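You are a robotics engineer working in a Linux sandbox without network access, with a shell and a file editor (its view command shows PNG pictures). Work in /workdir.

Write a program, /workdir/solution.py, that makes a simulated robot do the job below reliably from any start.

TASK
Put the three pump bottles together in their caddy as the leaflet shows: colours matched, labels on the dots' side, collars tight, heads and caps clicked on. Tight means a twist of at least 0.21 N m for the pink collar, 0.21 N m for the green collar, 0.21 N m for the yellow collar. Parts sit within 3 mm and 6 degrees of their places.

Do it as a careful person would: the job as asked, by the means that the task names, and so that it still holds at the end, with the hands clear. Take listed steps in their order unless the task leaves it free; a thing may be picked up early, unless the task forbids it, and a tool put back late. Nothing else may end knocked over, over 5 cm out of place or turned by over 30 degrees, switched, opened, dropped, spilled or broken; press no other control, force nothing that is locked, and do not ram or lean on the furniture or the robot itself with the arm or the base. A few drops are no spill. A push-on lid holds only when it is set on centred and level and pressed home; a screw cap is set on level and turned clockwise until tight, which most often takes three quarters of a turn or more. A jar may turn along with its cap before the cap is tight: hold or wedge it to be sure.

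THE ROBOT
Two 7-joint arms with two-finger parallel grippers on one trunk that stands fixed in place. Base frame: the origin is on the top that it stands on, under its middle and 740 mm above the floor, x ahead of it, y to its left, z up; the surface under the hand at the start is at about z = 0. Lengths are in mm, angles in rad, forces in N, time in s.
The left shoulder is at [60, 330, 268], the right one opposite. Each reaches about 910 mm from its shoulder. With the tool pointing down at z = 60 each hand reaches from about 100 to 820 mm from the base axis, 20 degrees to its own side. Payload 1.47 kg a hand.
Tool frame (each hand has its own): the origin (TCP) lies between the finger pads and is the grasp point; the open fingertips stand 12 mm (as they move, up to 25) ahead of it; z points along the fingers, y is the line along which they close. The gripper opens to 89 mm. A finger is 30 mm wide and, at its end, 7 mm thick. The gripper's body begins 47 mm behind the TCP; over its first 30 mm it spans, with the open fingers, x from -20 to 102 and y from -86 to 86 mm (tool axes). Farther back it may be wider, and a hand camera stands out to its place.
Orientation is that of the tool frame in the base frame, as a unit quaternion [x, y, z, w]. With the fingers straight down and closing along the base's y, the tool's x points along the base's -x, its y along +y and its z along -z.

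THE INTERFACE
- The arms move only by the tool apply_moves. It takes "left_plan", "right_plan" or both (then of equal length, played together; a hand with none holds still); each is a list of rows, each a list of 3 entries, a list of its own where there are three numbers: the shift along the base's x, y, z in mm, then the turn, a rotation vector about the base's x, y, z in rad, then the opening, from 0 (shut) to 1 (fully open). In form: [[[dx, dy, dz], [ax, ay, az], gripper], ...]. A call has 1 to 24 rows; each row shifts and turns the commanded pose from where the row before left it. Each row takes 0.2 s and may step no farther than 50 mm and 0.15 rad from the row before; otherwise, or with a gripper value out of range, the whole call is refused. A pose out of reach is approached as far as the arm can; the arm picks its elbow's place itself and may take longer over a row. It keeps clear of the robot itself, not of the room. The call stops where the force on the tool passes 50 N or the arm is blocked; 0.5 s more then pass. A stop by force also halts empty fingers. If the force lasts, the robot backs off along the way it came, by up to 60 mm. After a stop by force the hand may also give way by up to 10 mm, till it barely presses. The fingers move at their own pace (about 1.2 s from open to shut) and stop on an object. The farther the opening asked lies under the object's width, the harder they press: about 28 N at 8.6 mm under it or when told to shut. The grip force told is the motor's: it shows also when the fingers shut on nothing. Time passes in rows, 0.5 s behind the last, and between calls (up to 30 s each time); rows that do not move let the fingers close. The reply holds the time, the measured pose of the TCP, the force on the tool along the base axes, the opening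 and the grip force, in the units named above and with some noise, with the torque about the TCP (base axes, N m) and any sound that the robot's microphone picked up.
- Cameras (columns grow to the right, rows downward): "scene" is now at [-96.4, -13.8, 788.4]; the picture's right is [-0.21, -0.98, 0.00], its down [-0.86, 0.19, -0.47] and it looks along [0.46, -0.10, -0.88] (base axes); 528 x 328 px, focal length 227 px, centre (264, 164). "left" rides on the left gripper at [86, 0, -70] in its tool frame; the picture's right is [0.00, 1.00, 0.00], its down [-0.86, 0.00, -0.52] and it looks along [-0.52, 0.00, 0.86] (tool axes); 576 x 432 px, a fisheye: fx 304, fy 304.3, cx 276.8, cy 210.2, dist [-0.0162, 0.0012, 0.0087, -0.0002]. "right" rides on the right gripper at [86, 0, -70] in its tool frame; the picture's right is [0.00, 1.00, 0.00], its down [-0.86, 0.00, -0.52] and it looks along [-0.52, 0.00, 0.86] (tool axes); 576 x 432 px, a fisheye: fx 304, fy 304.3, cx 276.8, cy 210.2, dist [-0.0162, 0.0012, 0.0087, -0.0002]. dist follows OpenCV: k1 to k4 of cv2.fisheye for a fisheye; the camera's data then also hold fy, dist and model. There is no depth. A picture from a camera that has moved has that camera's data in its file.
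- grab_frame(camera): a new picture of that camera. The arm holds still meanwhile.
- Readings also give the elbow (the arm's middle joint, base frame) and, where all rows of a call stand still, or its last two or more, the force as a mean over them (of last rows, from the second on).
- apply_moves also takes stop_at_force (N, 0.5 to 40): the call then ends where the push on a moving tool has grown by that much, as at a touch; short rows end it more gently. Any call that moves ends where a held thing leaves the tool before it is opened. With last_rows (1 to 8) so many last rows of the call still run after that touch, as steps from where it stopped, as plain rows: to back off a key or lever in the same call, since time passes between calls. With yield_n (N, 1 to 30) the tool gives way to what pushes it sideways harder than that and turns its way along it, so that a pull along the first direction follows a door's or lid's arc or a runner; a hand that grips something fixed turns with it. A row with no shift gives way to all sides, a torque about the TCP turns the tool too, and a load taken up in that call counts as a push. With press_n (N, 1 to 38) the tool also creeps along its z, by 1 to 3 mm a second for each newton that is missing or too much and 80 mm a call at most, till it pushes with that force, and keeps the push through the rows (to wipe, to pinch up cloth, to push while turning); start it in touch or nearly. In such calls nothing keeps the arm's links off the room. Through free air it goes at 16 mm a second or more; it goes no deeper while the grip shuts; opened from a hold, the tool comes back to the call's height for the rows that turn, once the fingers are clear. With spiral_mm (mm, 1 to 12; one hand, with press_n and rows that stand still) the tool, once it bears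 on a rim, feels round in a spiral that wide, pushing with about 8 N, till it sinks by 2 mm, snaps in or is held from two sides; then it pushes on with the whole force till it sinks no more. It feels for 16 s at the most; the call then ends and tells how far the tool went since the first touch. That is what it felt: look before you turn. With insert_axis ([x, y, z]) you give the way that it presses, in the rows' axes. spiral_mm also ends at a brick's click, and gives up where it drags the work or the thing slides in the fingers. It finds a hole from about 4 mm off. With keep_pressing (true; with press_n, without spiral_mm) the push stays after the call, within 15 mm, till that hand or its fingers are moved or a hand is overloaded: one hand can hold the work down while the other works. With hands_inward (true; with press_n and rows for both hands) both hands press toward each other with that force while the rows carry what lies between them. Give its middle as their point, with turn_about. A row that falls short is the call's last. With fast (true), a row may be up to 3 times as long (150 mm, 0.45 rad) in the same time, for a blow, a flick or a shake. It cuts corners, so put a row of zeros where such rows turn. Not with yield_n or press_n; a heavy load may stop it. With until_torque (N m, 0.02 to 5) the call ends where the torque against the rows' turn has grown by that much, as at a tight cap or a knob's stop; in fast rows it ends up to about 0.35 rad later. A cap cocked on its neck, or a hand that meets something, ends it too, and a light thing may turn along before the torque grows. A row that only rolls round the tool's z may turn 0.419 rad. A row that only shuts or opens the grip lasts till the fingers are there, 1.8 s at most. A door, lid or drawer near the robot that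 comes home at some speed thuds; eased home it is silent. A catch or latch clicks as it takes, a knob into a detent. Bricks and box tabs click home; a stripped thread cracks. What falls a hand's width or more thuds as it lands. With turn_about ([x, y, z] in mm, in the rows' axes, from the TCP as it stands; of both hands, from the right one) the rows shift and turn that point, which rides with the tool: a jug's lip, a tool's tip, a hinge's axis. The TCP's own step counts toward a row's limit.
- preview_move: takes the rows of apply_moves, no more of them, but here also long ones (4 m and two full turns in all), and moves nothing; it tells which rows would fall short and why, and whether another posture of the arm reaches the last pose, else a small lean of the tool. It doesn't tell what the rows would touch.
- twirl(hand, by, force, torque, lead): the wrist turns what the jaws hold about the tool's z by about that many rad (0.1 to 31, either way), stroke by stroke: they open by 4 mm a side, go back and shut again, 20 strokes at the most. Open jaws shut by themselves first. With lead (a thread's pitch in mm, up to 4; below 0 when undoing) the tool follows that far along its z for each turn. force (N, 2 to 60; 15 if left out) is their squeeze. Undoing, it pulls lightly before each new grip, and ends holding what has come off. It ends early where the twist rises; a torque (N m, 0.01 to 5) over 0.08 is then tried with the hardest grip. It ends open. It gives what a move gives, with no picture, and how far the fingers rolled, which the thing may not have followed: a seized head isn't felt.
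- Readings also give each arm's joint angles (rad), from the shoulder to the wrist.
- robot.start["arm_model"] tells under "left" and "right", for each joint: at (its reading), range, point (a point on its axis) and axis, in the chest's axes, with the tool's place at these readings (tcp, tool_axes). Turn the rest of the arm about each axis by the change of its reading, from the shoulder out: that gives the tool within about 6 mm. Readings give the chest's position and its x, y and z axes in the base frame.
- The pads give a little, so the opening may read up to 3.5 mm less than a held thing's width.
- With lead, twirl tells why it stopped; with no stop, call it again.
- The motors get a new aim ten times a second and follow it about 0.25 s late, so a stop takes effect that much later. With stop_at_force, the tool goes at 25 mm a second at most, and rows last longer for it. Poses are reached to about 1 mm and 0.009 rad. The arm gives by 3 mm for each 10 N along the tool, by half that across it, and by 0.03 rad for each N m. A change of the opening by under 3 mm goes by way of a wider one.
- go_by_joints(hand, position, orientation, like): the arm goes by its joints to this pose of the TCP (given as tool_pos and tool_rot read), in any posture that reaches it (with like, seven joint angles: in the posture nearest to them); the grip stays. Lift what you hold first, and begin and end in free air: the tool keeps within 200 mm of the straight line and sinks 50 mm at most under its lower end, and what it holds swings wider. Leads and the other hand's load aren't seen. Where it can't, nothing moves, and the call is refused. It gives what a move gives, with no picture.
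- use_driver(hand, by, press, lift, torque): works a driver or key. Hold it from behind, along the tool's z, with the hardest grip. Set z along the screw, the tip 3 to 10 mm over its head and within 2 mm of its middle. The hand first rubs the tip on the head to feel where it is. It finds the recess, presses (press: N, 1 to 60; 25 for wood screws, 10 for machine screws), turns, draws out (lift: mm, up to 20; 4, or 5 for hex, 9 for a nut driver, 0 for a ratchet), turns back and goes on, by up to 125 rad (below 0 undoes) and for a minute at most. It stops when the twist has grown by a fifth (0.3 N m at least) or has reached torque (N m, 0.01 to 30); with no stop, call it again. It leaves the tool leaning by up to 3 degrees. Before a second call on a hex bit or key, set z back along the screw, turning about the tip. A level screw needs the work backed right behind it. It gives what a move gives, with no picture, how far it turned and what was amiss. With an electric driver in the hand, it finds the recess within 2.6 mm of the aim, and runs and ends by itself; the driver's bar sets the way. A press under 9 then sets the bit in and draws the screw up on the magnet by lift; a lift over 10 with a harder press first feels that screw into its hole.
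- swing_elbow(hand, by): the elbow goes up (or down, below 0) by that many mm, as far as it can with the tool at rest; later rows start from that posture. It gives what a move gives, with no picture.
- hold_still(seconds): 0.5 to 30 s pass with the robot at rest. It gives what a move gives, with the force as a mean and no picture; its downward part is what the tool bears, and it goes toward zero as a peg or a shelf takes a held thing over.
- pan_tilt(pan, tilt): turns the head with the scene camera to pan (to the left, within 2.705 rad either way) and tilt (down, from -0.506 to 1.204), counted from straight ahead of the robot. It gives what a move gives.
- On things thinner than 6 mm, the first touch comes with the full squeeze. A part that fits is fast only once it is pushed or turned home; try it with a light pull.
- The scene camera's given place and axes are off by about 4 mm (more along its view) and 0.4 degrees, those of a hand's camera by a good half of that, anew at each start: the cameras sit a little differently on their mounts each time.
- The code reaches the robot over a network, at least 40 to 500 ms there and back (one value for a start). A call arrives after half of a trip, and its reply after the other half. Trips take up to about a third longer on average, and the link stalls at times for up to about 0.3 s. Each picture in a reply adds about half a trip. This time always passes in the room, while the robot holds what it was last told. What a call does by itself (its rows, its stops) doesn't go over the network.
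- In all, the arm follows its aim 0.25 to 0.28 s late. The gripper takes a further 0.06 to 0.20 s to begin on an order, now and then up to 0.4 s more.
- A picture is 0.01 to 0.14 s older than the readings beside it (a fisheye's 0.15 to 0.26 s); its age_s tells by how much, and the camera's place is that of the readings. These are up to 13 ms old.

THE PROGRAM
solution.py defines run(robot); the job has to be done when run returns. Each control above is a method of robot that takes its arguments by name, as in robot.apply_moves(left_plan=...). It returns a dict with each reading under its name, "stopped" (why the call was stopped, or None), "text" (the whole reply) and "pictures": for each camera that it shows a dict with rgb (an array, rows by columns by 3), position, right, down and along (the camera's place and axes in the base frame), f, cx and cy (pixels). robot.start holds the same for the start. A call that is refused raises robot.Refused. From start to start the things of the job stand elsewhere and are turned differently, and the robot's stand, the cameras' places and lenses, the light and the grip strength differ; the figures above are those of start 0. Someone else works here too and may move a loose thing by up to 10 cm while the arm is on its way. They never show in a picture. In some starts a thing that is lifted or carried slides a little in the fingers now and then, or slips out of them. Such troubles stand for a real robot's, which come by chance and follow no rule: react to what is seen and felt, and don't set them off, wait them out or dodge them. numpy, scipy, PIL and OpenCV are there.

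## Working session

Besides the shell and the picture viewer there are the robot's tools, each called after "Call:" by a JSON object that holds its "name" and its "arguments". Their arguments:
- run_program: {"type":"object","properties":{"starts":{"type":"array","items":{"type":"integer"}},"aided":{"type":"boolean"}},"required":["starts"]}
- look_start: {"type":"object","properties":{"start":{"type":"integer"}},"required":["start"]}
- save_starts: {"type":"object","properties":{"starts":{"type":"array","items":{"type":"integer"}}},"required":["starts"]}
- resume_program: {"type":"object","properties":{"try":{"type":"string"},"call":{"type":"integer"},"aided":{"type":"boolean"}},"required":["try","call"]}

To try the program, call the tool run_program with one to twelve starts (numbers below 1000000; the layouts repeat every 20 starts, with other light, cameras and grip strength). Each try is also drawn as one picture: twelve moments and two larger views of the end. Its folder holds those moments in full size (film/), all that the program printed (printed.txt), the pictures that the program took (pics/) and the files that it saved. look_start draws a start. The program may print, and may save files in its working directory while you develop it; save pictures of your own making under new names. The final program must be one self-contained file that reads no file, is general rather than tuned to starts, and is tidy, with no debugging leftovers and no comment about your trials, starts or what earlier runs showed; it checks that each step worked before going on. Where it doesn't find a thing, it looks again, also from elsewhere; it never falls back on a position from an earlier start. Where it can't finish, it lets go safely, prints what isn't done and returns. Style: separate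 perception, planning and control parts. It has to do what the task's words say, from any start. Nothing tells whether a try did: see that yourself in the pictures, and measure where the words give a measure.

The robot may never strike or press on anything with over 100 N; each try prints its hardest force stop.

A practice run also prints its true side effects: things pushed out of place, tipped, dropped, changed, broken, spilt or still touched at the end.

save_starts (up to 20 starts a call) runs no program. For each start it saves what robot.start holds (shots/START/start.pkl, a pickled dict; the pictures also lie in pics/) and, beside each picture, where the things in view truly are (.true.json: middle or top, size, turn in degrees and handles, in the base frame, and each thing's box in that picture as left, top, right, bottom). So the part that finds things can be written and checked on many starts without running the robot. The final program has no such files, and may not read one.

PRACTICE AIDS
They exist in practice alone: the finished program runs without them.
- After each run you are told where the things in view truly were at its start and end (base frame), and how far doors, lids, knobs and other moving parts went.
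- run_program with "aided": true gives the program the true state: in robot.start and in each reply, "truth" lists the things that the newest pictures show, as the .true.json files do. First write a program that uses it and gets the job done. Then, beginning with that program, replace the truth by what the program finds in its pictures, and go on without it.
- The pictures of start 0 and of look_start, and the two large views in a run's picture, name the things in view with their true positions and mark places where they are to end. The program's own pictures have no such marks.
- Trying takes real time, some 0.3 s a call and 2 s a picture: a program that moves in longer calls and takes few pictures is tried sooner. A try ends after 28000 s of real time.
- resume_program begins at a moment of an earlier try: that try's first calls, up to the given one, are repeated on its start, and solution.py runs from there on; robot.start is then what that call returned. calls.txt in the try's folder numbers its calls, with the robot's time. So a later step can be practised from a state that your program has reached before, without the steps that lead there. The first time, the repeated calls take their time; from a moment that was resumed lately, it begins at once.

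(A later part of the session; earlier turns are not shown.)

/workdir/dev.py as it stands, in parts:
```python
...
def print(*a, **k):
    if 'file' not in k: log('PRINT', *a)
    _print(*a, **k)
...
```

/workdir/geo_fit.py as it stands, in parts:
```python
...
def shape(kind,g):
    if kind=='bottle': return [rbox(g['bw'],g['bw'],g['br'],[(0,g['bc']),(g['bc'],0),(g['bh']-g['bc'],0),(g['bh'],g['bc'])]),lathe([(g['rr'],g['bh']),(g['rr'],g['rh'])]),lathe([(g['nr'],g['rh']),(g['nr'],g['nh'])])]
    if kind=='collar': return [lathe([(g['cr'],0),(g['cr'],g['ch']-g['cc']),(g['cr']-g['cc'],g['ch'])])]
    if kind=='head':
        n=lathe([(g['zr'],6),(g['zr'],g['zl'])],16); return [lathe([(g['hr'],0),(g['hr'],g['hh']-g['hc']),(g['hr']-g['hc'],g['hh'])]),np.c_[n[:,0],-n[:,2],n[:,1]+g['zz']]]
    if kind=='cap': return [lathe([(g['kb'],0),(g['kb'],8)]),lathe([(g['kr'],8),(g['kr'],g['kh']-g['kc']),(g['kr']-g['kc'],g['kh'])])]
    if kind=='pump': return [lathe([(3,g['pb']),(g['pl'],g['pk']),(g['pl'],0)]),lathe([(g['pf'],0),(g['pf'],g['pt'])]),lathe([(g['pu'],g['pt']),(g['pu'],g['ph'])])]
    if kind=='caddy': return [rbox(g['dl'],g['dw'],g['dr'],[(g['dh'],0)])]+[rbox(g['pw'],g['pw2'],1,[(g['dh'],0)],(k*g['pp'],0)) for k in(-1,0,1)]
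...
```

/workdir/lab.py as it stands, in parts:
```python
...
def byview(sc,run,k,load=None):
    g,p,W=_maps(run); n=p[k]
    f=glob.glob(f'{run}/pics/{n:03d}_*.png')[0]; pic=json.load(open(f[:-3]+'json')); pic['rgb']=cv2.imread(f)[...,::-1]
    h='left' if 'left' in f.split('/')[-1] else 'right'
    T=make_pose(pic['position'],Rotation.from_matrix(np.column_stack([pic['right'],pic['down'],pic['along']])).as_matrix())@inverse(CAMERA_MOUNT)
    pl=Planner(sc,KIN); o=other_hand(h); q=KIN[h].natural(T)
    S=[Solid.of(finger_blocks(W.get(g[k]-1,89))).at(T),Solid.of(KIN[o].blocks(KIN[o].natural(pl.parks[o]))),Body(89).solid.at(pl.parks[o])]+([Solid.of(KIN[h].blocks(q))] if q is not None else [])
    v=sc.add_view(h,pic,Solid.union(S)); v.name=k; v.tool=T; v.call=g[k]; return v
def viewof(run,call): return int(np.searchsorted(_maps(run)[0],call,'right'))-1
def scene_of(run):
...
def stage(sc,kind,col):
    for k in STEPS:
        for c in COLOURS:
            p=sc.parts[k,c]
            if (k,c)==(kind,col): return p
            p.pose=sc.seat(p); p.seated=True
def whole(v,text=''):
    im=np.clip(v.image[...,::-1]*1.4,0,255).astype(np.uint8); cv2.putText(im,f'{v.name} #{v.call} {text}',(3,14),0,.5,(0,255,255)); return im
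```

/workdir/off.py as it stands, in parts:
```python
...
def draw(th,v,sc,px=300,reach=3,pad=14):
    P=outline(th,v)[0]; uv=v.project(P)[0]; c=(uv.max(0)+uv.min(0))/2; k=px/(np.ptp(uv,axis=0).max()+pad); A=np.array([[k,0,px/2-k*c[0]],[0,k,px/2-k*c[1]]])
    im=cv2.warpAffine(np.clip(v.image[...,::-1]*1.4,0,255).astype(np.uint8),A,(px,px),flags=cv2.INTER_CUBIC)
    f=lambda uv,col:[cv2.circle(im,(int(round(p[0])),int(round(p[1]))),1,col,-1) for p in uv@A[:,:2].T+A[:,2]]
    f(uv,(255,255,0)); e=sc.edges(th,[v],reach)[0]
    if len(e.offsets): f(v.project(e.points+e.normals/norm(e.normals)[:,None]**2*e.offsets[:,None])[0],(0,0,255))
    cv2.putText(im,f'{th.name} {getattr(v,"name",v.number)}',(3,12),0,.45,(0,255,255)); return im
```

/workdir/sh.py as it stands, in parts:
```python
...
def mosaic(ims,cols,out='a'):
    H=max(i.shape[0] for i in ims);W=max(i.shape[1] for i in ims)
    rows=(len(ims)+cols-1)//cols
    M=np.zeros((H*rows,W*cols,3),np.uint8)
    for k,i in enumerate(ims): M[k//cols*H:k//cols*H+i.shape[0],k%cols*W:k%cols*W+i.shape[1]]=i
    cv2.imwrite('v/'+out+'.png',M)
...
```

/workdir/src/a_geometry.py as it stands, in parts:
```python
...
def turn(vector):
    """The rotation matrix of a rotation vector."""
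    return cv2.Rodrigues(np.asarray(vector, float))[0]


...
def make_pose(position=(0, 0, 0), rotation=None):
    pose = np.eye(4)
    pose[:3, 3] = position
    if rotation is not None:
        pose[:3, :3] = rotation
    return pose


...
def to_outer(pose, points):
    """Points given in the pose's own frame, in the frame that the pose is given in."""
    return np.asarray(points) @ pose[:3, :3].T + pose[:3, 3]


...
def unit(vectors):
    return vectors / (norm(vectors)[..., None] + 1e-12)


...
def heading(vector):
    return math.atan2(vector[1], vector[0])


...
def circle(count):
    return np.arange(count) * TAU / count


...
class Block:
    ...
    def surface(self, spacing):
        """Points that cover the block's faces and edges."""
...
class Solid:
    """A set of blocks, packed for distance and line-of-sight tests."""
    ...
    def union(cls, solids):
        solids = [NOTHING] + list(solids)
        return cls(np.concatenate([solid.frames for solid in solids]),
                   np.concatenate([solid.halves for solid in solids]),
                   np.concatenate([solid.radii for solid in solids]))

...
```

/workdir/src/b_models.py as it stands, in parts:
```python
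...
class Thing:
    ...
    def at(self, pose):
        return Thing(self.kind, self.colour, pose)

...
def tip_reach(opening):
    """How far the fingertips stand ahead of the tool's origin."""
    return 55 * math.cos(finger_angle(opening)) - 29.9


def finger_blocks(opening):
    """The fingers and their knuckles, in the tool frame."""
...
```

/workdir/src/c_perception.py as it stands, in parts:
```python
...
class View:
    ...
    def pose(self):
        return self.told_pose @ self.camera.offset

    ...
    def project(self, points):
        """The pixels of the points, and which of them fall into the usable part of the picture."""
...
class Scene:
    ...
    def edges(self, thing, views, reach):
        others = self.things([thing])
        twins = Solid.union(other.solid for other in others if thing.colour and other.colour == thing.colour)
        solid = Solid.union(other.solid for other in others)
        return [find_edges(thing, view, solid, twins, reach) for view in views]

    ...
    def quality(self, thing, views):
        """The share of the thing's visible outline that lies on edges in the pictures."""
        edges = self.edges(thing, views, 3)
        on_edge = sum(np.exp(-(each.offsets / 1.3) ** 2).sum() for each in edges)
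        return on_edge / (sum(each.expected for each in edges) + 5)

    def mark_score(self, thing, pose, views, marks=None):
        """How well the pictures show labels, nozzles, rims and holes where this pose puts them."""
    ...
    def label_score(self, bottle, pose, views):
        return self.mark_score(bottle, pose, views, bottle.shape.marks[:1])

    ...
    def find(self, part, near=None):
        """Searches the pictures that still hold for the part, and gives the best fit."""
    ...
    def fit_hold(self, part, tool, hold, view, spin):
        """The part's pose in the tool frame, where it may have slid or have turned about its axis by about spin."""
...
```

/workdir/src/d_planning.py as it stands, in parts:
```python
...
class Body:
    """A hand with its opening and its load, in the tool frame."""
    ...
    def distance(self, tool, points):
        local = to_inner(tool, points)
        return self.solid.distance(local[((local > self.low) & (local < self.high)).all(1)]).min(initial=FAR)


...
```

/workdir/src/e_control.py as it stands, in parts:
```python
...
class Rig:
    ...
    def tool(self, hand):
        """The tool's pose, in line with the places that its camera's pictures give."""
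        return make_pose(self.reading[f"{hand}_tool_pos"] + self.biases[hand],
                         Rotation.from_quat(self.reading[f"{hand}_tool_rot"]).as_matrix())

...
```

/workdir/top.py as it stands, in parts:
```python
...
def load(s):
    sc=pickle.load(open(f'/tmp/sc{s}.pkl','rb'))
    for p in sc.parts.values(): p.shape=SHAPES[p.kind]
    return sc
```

```bash
cd /workdir; awk '$1>=872 && $1<=891' runs/019_start110/calls.log | cut -c1-250; cat > u1.py <<'E'
from lab import *
ims=[]
run='runs/019_start110'; sc=scene_of(run); p=stage(sc,'head','yellow')
for c in (816,819): v=byview(sc,run,viewof(run,c))
p.since=v.number-1; print(sc.find(p,np.array([192,-345,8.])).quality,p.pose); ims.append(draw(p,v,sc,432,pad=60))
for c in (823,839,849):
    v=byview(sc,run,viewof(run,c)); ims.append(draw(p,v,sc,432,pad=60)); print(sc.quality(p,[v]),sc.edges(p,[v],2)[0].expected)
ims.append(whole(v))
run='runs/019_start113'; sc=scene_of(run)
ims.append(whole(byview(sc,run,69)))
mosaic(ims,3)
E
python3 u1.py
```

```text
872 1649.5 apply r 5x[ -25.7   14.2 -157.7]  [217.3, -355.3, 129.5] y-3.32 t0.28 F [-0.1, 0.0, 0.5] M [0.03, -0.01, -0.01] w 43.5   
873 1652.7 apply r 2x[ -9.9   5.9 -62. ] {'stop_at_force': 10.0} [206.9, -349.3, 69.1] y-3.23 t0.39 F [0.5, 0.1, 0.1] M [0.0, -0.01, 0.0] w 43.5   
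874 1653.5 apply r 1x[0. 0. 0.]  [207.2, -349.3, 69.0] y-3.23 t0.39 F [0.2, 0.6, -0.5] M [0.01, -0.05, 0.05] w 43.5   
876 1654.7 apply r 2x[ 0.6 -1.4 -1.7]  [208.0, -350.6, 67.1] y-3.29 t0.39 F [0.5, -0.4, 0.0] M [-0.02, 0.02, 0.02] w 43.5   
877 1657.3 apply r 8x[-14.4   2.  -34.5] {'stop_at_force': 7.0} [194.5, -348.1, 34.8] y-3.29 t0.39 F [0.5, -0.3, 0.3] M [0.01, 0.03, 0.01] w 43.5 {'stopped': 'stopped in row 8 (right hand): FORCE'} [-0.11, -0.41, -0.03, 3.06, -0.01, 0.88, 0.02] 
878 1658.0 apply r 1x[13.3 -2.6 32.5]  [208.0, -349.8, 66.2] y-3.29 t0.39 F [0.7, -0.1, 0.5] M [0.04, 0.04, 0.01] w 43.5   
879 1661.3 apply r 13x[153.3   1.4 118.1]  [362.1, -348.5, 185.1] y-3.14 t0.01 F [0.1, -1.3, 0.8] M [0.01, -0.02, -0.01] w 89.0   
880 1662.2 apply r 1x[0. 0. 0.]  [362.1, -348.5, 185.1] y-3.14 t0.01 F [0.2, -0.4, 0.0] M [0.05, -0.02, -0.02] w 89.0   
882 1663.5 apply r 3x[-80.7   0.2  -0.6]  [280.3, -348.2, 186.0] y-3.14 t0.01 F [-0.6, 0.1, -0.2] M [0.02, 0.01, -0.04] w 89.0   
883 1664.3 apply r 1x[0. 0. 0.]  [280.8, -348.3, 186.4] y-3.14 t0.00 F [0.2, 0.3, 0.0] M [0.0, 0.0, -0.03] w 89.0   
885 1670.6 apply r 4x[-33.   -2.3 -70.9]  [248.0, -351.1, 114.6] y-3.22 t0.38 F [-0.8, 0.1, -0.4] M [-0.02, 0.08, -0.02] w 43.8   
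886 1673.5 apply r 3x[-24.9  -1.3 -52.2] {'stop_at_force': 10.0} [224.1, -352.0, 62.7] y-3.27 t0.65 F [-0.4, 0.4, -0.5] M [0.01, 0.0, -0.02] w 43.8   
887 1674.3 apply r 1x[0. 0. 0.]  [223.9, -351.9, 62.9] y-3.27 t0.65 F [-0.3, 0.9, -0.4] M [0.02, 0.01, -0.02] w 43.8   
889 1675.6 apply r 2x[-0.6 -0.9 -0.5]  [223.6, -352.9, 62.9] y-3.28 t0.66 F [0.2, 0.2, 0.2] M [0.0, 0.03, 0.02] w 43.8   
890 1678.0 apply r 8x[-22.9   3.3 -30.3] {'stop_at_force': 7.0} [202.6, -350.1, 35.9] y-3.29 t0.66 F [-1.0, -0.5, 1.5] M [0.01, 0.03, 0.03] w 43.8 {'stopped': 'stopped in row 8 (right hand): FORCE'} [-0.11, -0.07, -0.04, 2.82, 0.0, 1.05, 0.0] 
891 1678.8 apply r 1x[20.7 -2.7 26.5]  [223.4, -354.1, 63.0] y-3.28 t0.65 F [-0.3, 0.7, -0.3] M [-0.04, 0.0, -0.03] w 43.8   
0.7042244733854025 [[  -0.02   -0.06   -1.    198.7 ]
 [  -0.3    -0.95    0.07 -347.86]
 [  -0.96    0.3     0.      8.33]
 [   0.      0.      0.      1.  ]]
0.2697070726338827 78
0.21135230245752476 74
0.24503123260407553 78
```

View /workdir/v/a.png

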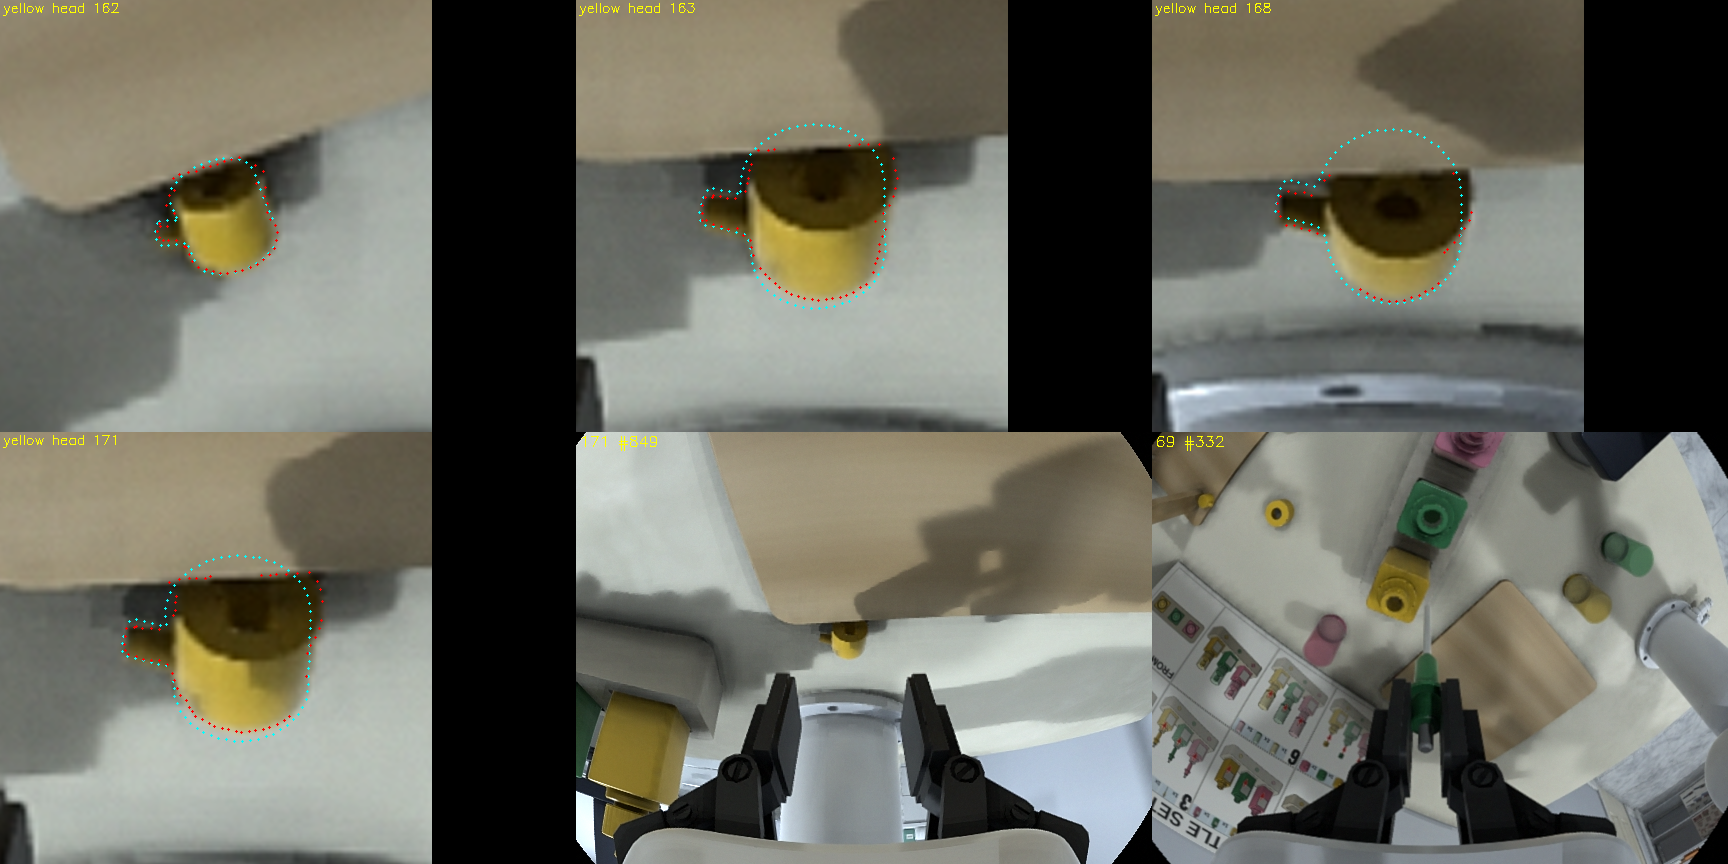

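```bash
cd /workdir; python3 - <<'E'
import json,glob
f=glob.glob('shots/10/*.true.json')+glob.glob('shots/10/pics/*.true.json'); print(f)
T=json.load(open(f[0])); T=T if isinstance(T,list) else T.get('things',T)
for t in T: 
    if not any(c in t['name'] for c in ('pink','green','yellow')): print(t)
E
cat > u1.py <<'E'
from lab import *
ims=[]
run='runs/019_start110'; sc=scene_of(run); p=stage(sc,'head','yellow')
print([b.pose[:3,3] for b in sc.boards],[np.degrees(heading(b.pose[:3,0])) for b in sc.boards])
for c,pos in ((875,[194.5, -348.1, 34.8]),(888,[202.6, -350.1, 35.9])):
    v=byview(sc,run,viewof(run,c)); T=make_pose(pos,v.tool[:3,:3]); b=Body(43.5); P=np.vstack([x.surface(1) for x in finger_blocks(43.5)]); P=to_outer(T,P); d=Solid.union(b.solid for b in sc.boards).distance(P); print(d.min(),P[d.argmin()],P[:,2].min())
run='runs/019_start113'; sc=scene_of(run); p=stage(sc,'pump','green'); p.pose=None
v=byview(sc,run,69); hold=make_pose([0,0,tip_reach(13)-6+10],turn(X*math.pi))
ims.append(draw(p.at(v.tool@hold),v,sc,500,5,60)); h=sc.fit_hold(p,v.tool,hold,v,.01); print(h); ims.append(draw(p.at(v.tool@h),v,sc,500,3,60))
print(sc.quality(p.at(v.tool@hold),[v]),sc.quality(p.at(v.tool@h),[v]))
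sc=scene_of(run); p=stage(sc,'bottle','yellow'); vs=[byview(sc,run,k) for k in range(41,50)]
for v in vs[:7]: ims.append(cv2.resize(whole(v),None,fx=.87,fy=.87))
mosaic(ims,3)
E
python3 u1.py; grep "yellow bottle" runs/019_start113/log.txt | cut -c1-150
```

```text
['shots/10/pics/000_scene.true.json', 'shots/10/pics/000_right.true.json', 'shots/10/pics/000_left.true.json']
{'name': 'bottle caddy', 'centre': [191.0, -149.0, 20.0], 'size': [228.0, 76.0, 40.0], 'yaw': -109.0, 'tilt': 0, 'foot_top_z': [0.0, 40.0], 'box': [251, 169, 316, 197]}
[array([ 324.83, -437.15,    0.09]), array([321.58, 124.66,   0.5 ])] [np.float64(0.19661188431690985), np.float64(0.952519649215581)]
3.2804547744509938 [ 201.88 -320.94    7.23] 7.224695213576837
2.7759900304029257 [ 203.91 -322.27    8.05] 8.01448846726053
[[ 1.   -0.   -0.01 -0.99]
 [-0.   -1.    0.    0.17]
 [-0.01 -0.   -1.   29.03]
 [ 0.    0.    0.    1.  ]]
0.33500053900042986 0.31475747371276297
158s #96 still_there yellow bottle False err[-0.9 -0.2 -0.1] tilt 0+0 yaw-1 
330s #191 still_there yellow bottle False err[10.8 12.8 -5.1] tilt 0+30 yaw+2 
330s #191 update yellow bottle q0.68 lead0.00 since41 err[-0.9  0.8  0.1] tilt 0+0 yaw+180 
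338s #197 update yellow bottle q0.61 lead0.00 since41 err[-0.9  0.8  0.1] tilt 0+0 yaw-90 
346s #203 update yellow bottle q0.69 lead0.09 since41 err[-0.8  0.6  0.2] tilt 0+0 yaw-0 
354s #209 update yellow bottle q0.73 lead0.75 since41 err[-0.7  0.7  0.2] tilt 0+0 yaw+90 
354s #209 grasp yellow bottle left tilt0>seat open60 
403s #236 seat_offset yellow bottle [0.5 1.  0.3] err[-0.1  0.2 -0.6] tilt 0+0 yaw+90 
420s #247 update yellow bottle q0.63 lead0.60 since51 err[-0.2  0.1  0.3] tilt 0+0 yaw+1 
420s #247 grasp yellow bottle right tilt0>seat open60 
462s #274 seat_offset yellow bottle [ 0.7  1.5 -0.4] err[-0.6  1.4 -0.7] tilt 0+0 yaw+1 
462s #274 install yellow bottle seated=True err[-0.6  1.4 -0.7] tilt 0+0 yaw+1
752s #455   follow yellow bottle q0.84 d[ 0.8 -0.5] err[-0.3  0.3 -0.5] tilt 0+0 yaw+1
769s #465   follow yellow bottle q0.84 d[ 0.1 -0.4] err[ 0.3  0.1 -0.5] tilt 0+0 yaw+0
1302s #697   follow yellow bottle q0.74 d[-0.3  1. ] err[-0.   0.6 -0.4] tilt 0+0 yaw-0
1406s #711   follow yellow bottle q0.57 d[-1.  -0.2] err[-0.9  0.4 -0.4] tilt 0+0 yaw-0
1414s #716   follow yellow bottle q0.54 d[-0.  -0.3] err[-1.   0.  -0.4] tilt 0+0 yaw-0
1423s #721   follow yellow bottle q0.82 d[0.4 0.2] err[-0.4  0.2 -0.3] tilt 0+0 yaw+0
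1661s #877   follow yellow bottle q0.76 d[ 0.1 -0.4] err[-0.6  0.2 -0.2] tilt 0+0 yaw-1
1686s #894   follow yellow bottle q0.79 d[1.3 0.3] err[-0.7  0.  -0.1] tilt 0+0 yaw+0
1890s #1022   follow yellow bottle q0.62 d[-0.6 -0.1] err[-0.8 -0.2 -0.2] tilt 0+0 yaw-0
1905s #1032   follow yellow bottle q0.24 d[0. 0.] err[-0.4  0.2 -0.2] tilt 0+0 yaw+0
```

View /workdir/v/a.png

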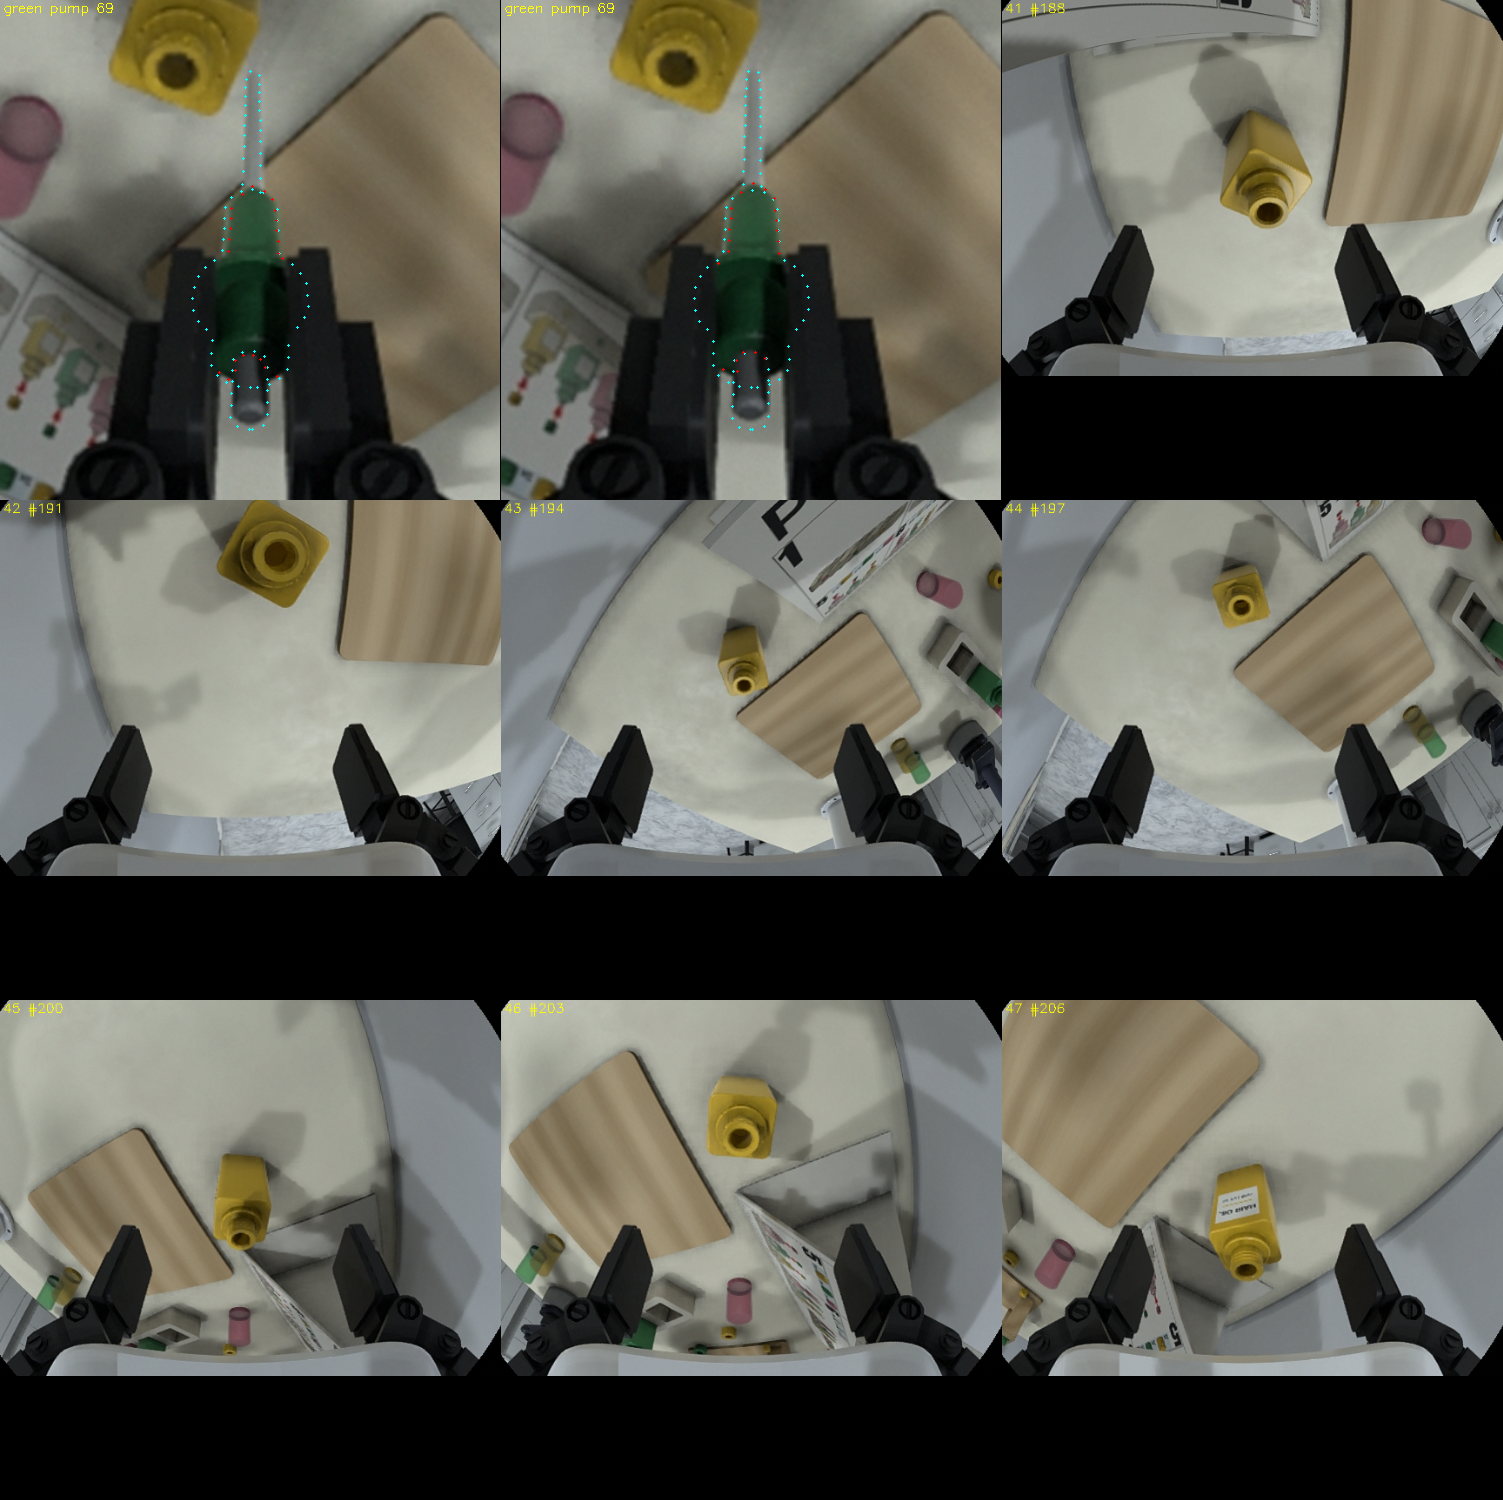

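```bash
cd /workdir; cat > u1.py <<'E'
from lab import *
run='runs/019_start113'
sc=scene_of(run); p=stage(sc,'bottle','yellow'); vs=[byview(sc,run,k) for k in range(41,49)]; p.since=vs[0].number; p.pose=None
f=sc.find(p); print(f.quality,f.lead,p.pose)
ims=[]
for l in p.shape.lookalikes[:4]:
    T=p.pose@l; print(round(np.degrees(heading(T[:3,0]))),'%.2f'%sc.mark_score(p,T,vs),'%.2f'%sc.label_score(p,T,vs),np.array([sc.label_score(p,T,[v]) for v in vs]))
for v in vs[5:]:
    im=whole(v)
    for l,c in zip(p.shape.lookalikes[:4],((0,0,255),(0,255,0),(255,0,0),(255,255,0))):
        T=p.pose@l
        if -T[:3,1]@unit(v.eye-p.middle)>0:
            for q in v.project(to_outer(T,p.shape.marks[0].points))[0]: cv2.circle(im,tuple(map(int,q)),1,c,-1)
    c=v.project(p.middle)[0].astype(int); ims.append(cv2.resize(np.pad(im,((70,70),(70,70),(0,0)))[c[1]:c[1]+140,c[0]:c[0]+140],None,fx=3.5,fy=3.5))
mosaic(ims,3)
E
python3 u1.py
```

```text
0.7290117246108653 0.7524223664790506 [[  0.88   0.48  -0.   518.29]
 [ -0.48   0.88   0.   218.61]
 [  0.    -0.     1.     0.22]
 [  0.     0.     0.     1.  ]]
-28 1.65 -0.10 [-0.1  0.   0.   0.   0.   0.   0.   0. ]
62 -0.31 -0.31 [ 0.    0.   -0.31  0.    0.    0.    0.    0.  ]
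152 0.86 -0.90 [ 0.   0.   0.   0.  -0.9  0.   0.   0. ]
-118 0.90 0.90 [0.   0.   0.   0.   0.   0.   0.9  0.32]
```

```bash
cd /workdir; ls; wc -l src/*; cat build.sh; cat ed.py
```

```text
__pycache__
all2.sh
build.sh
cs.py
dev.py
ed.py
exp0.py
fails.py
g0.py
geo_fit.py
k.py
kin0.py
lab.py
lib0.py
m.py
mc.py
mc0.txt
mos.py
off.py
pics
plot.py
rp.py
runs
sh.py
shots
slides.py
solution.py
src
src_013
start0
t1.py
t2.py
t3.py
t4.py
t5.py
t6.py
t7.py
top.py
tr.py
u1.py
u2.py
v
w0.py
w1.py
w2.py
w3.py
w4.py
w5.py
w6.py
w7.py
x1.py
x2.py
x3.py
x4.py
   229 src/a_geometry.py
   230 src/b_models.py
   819 src/c_perception.py
   512 src/d_planning.py
   436 src/e_control.py
   228 src/f_job.py
  2454 total
cd /workdir; cat src/[a-f]_*.py > solution.py; [ "$1" = final ] || cat dev.py >> solution.py; python3 -m py_compile solution.py && wc -l solution.py
def edit(name,*pairs):
    import glob
    p=glob.glob('/workdir/src/'+name+'*')[0]; s=open(p).read()
    for a,b in zip(pairs[::2],pairs[1::2]):
        assert s.count(a)==1,(s.count(a),a)
        s=s.replace(a,b)
    open(p,'w').write(s)
```

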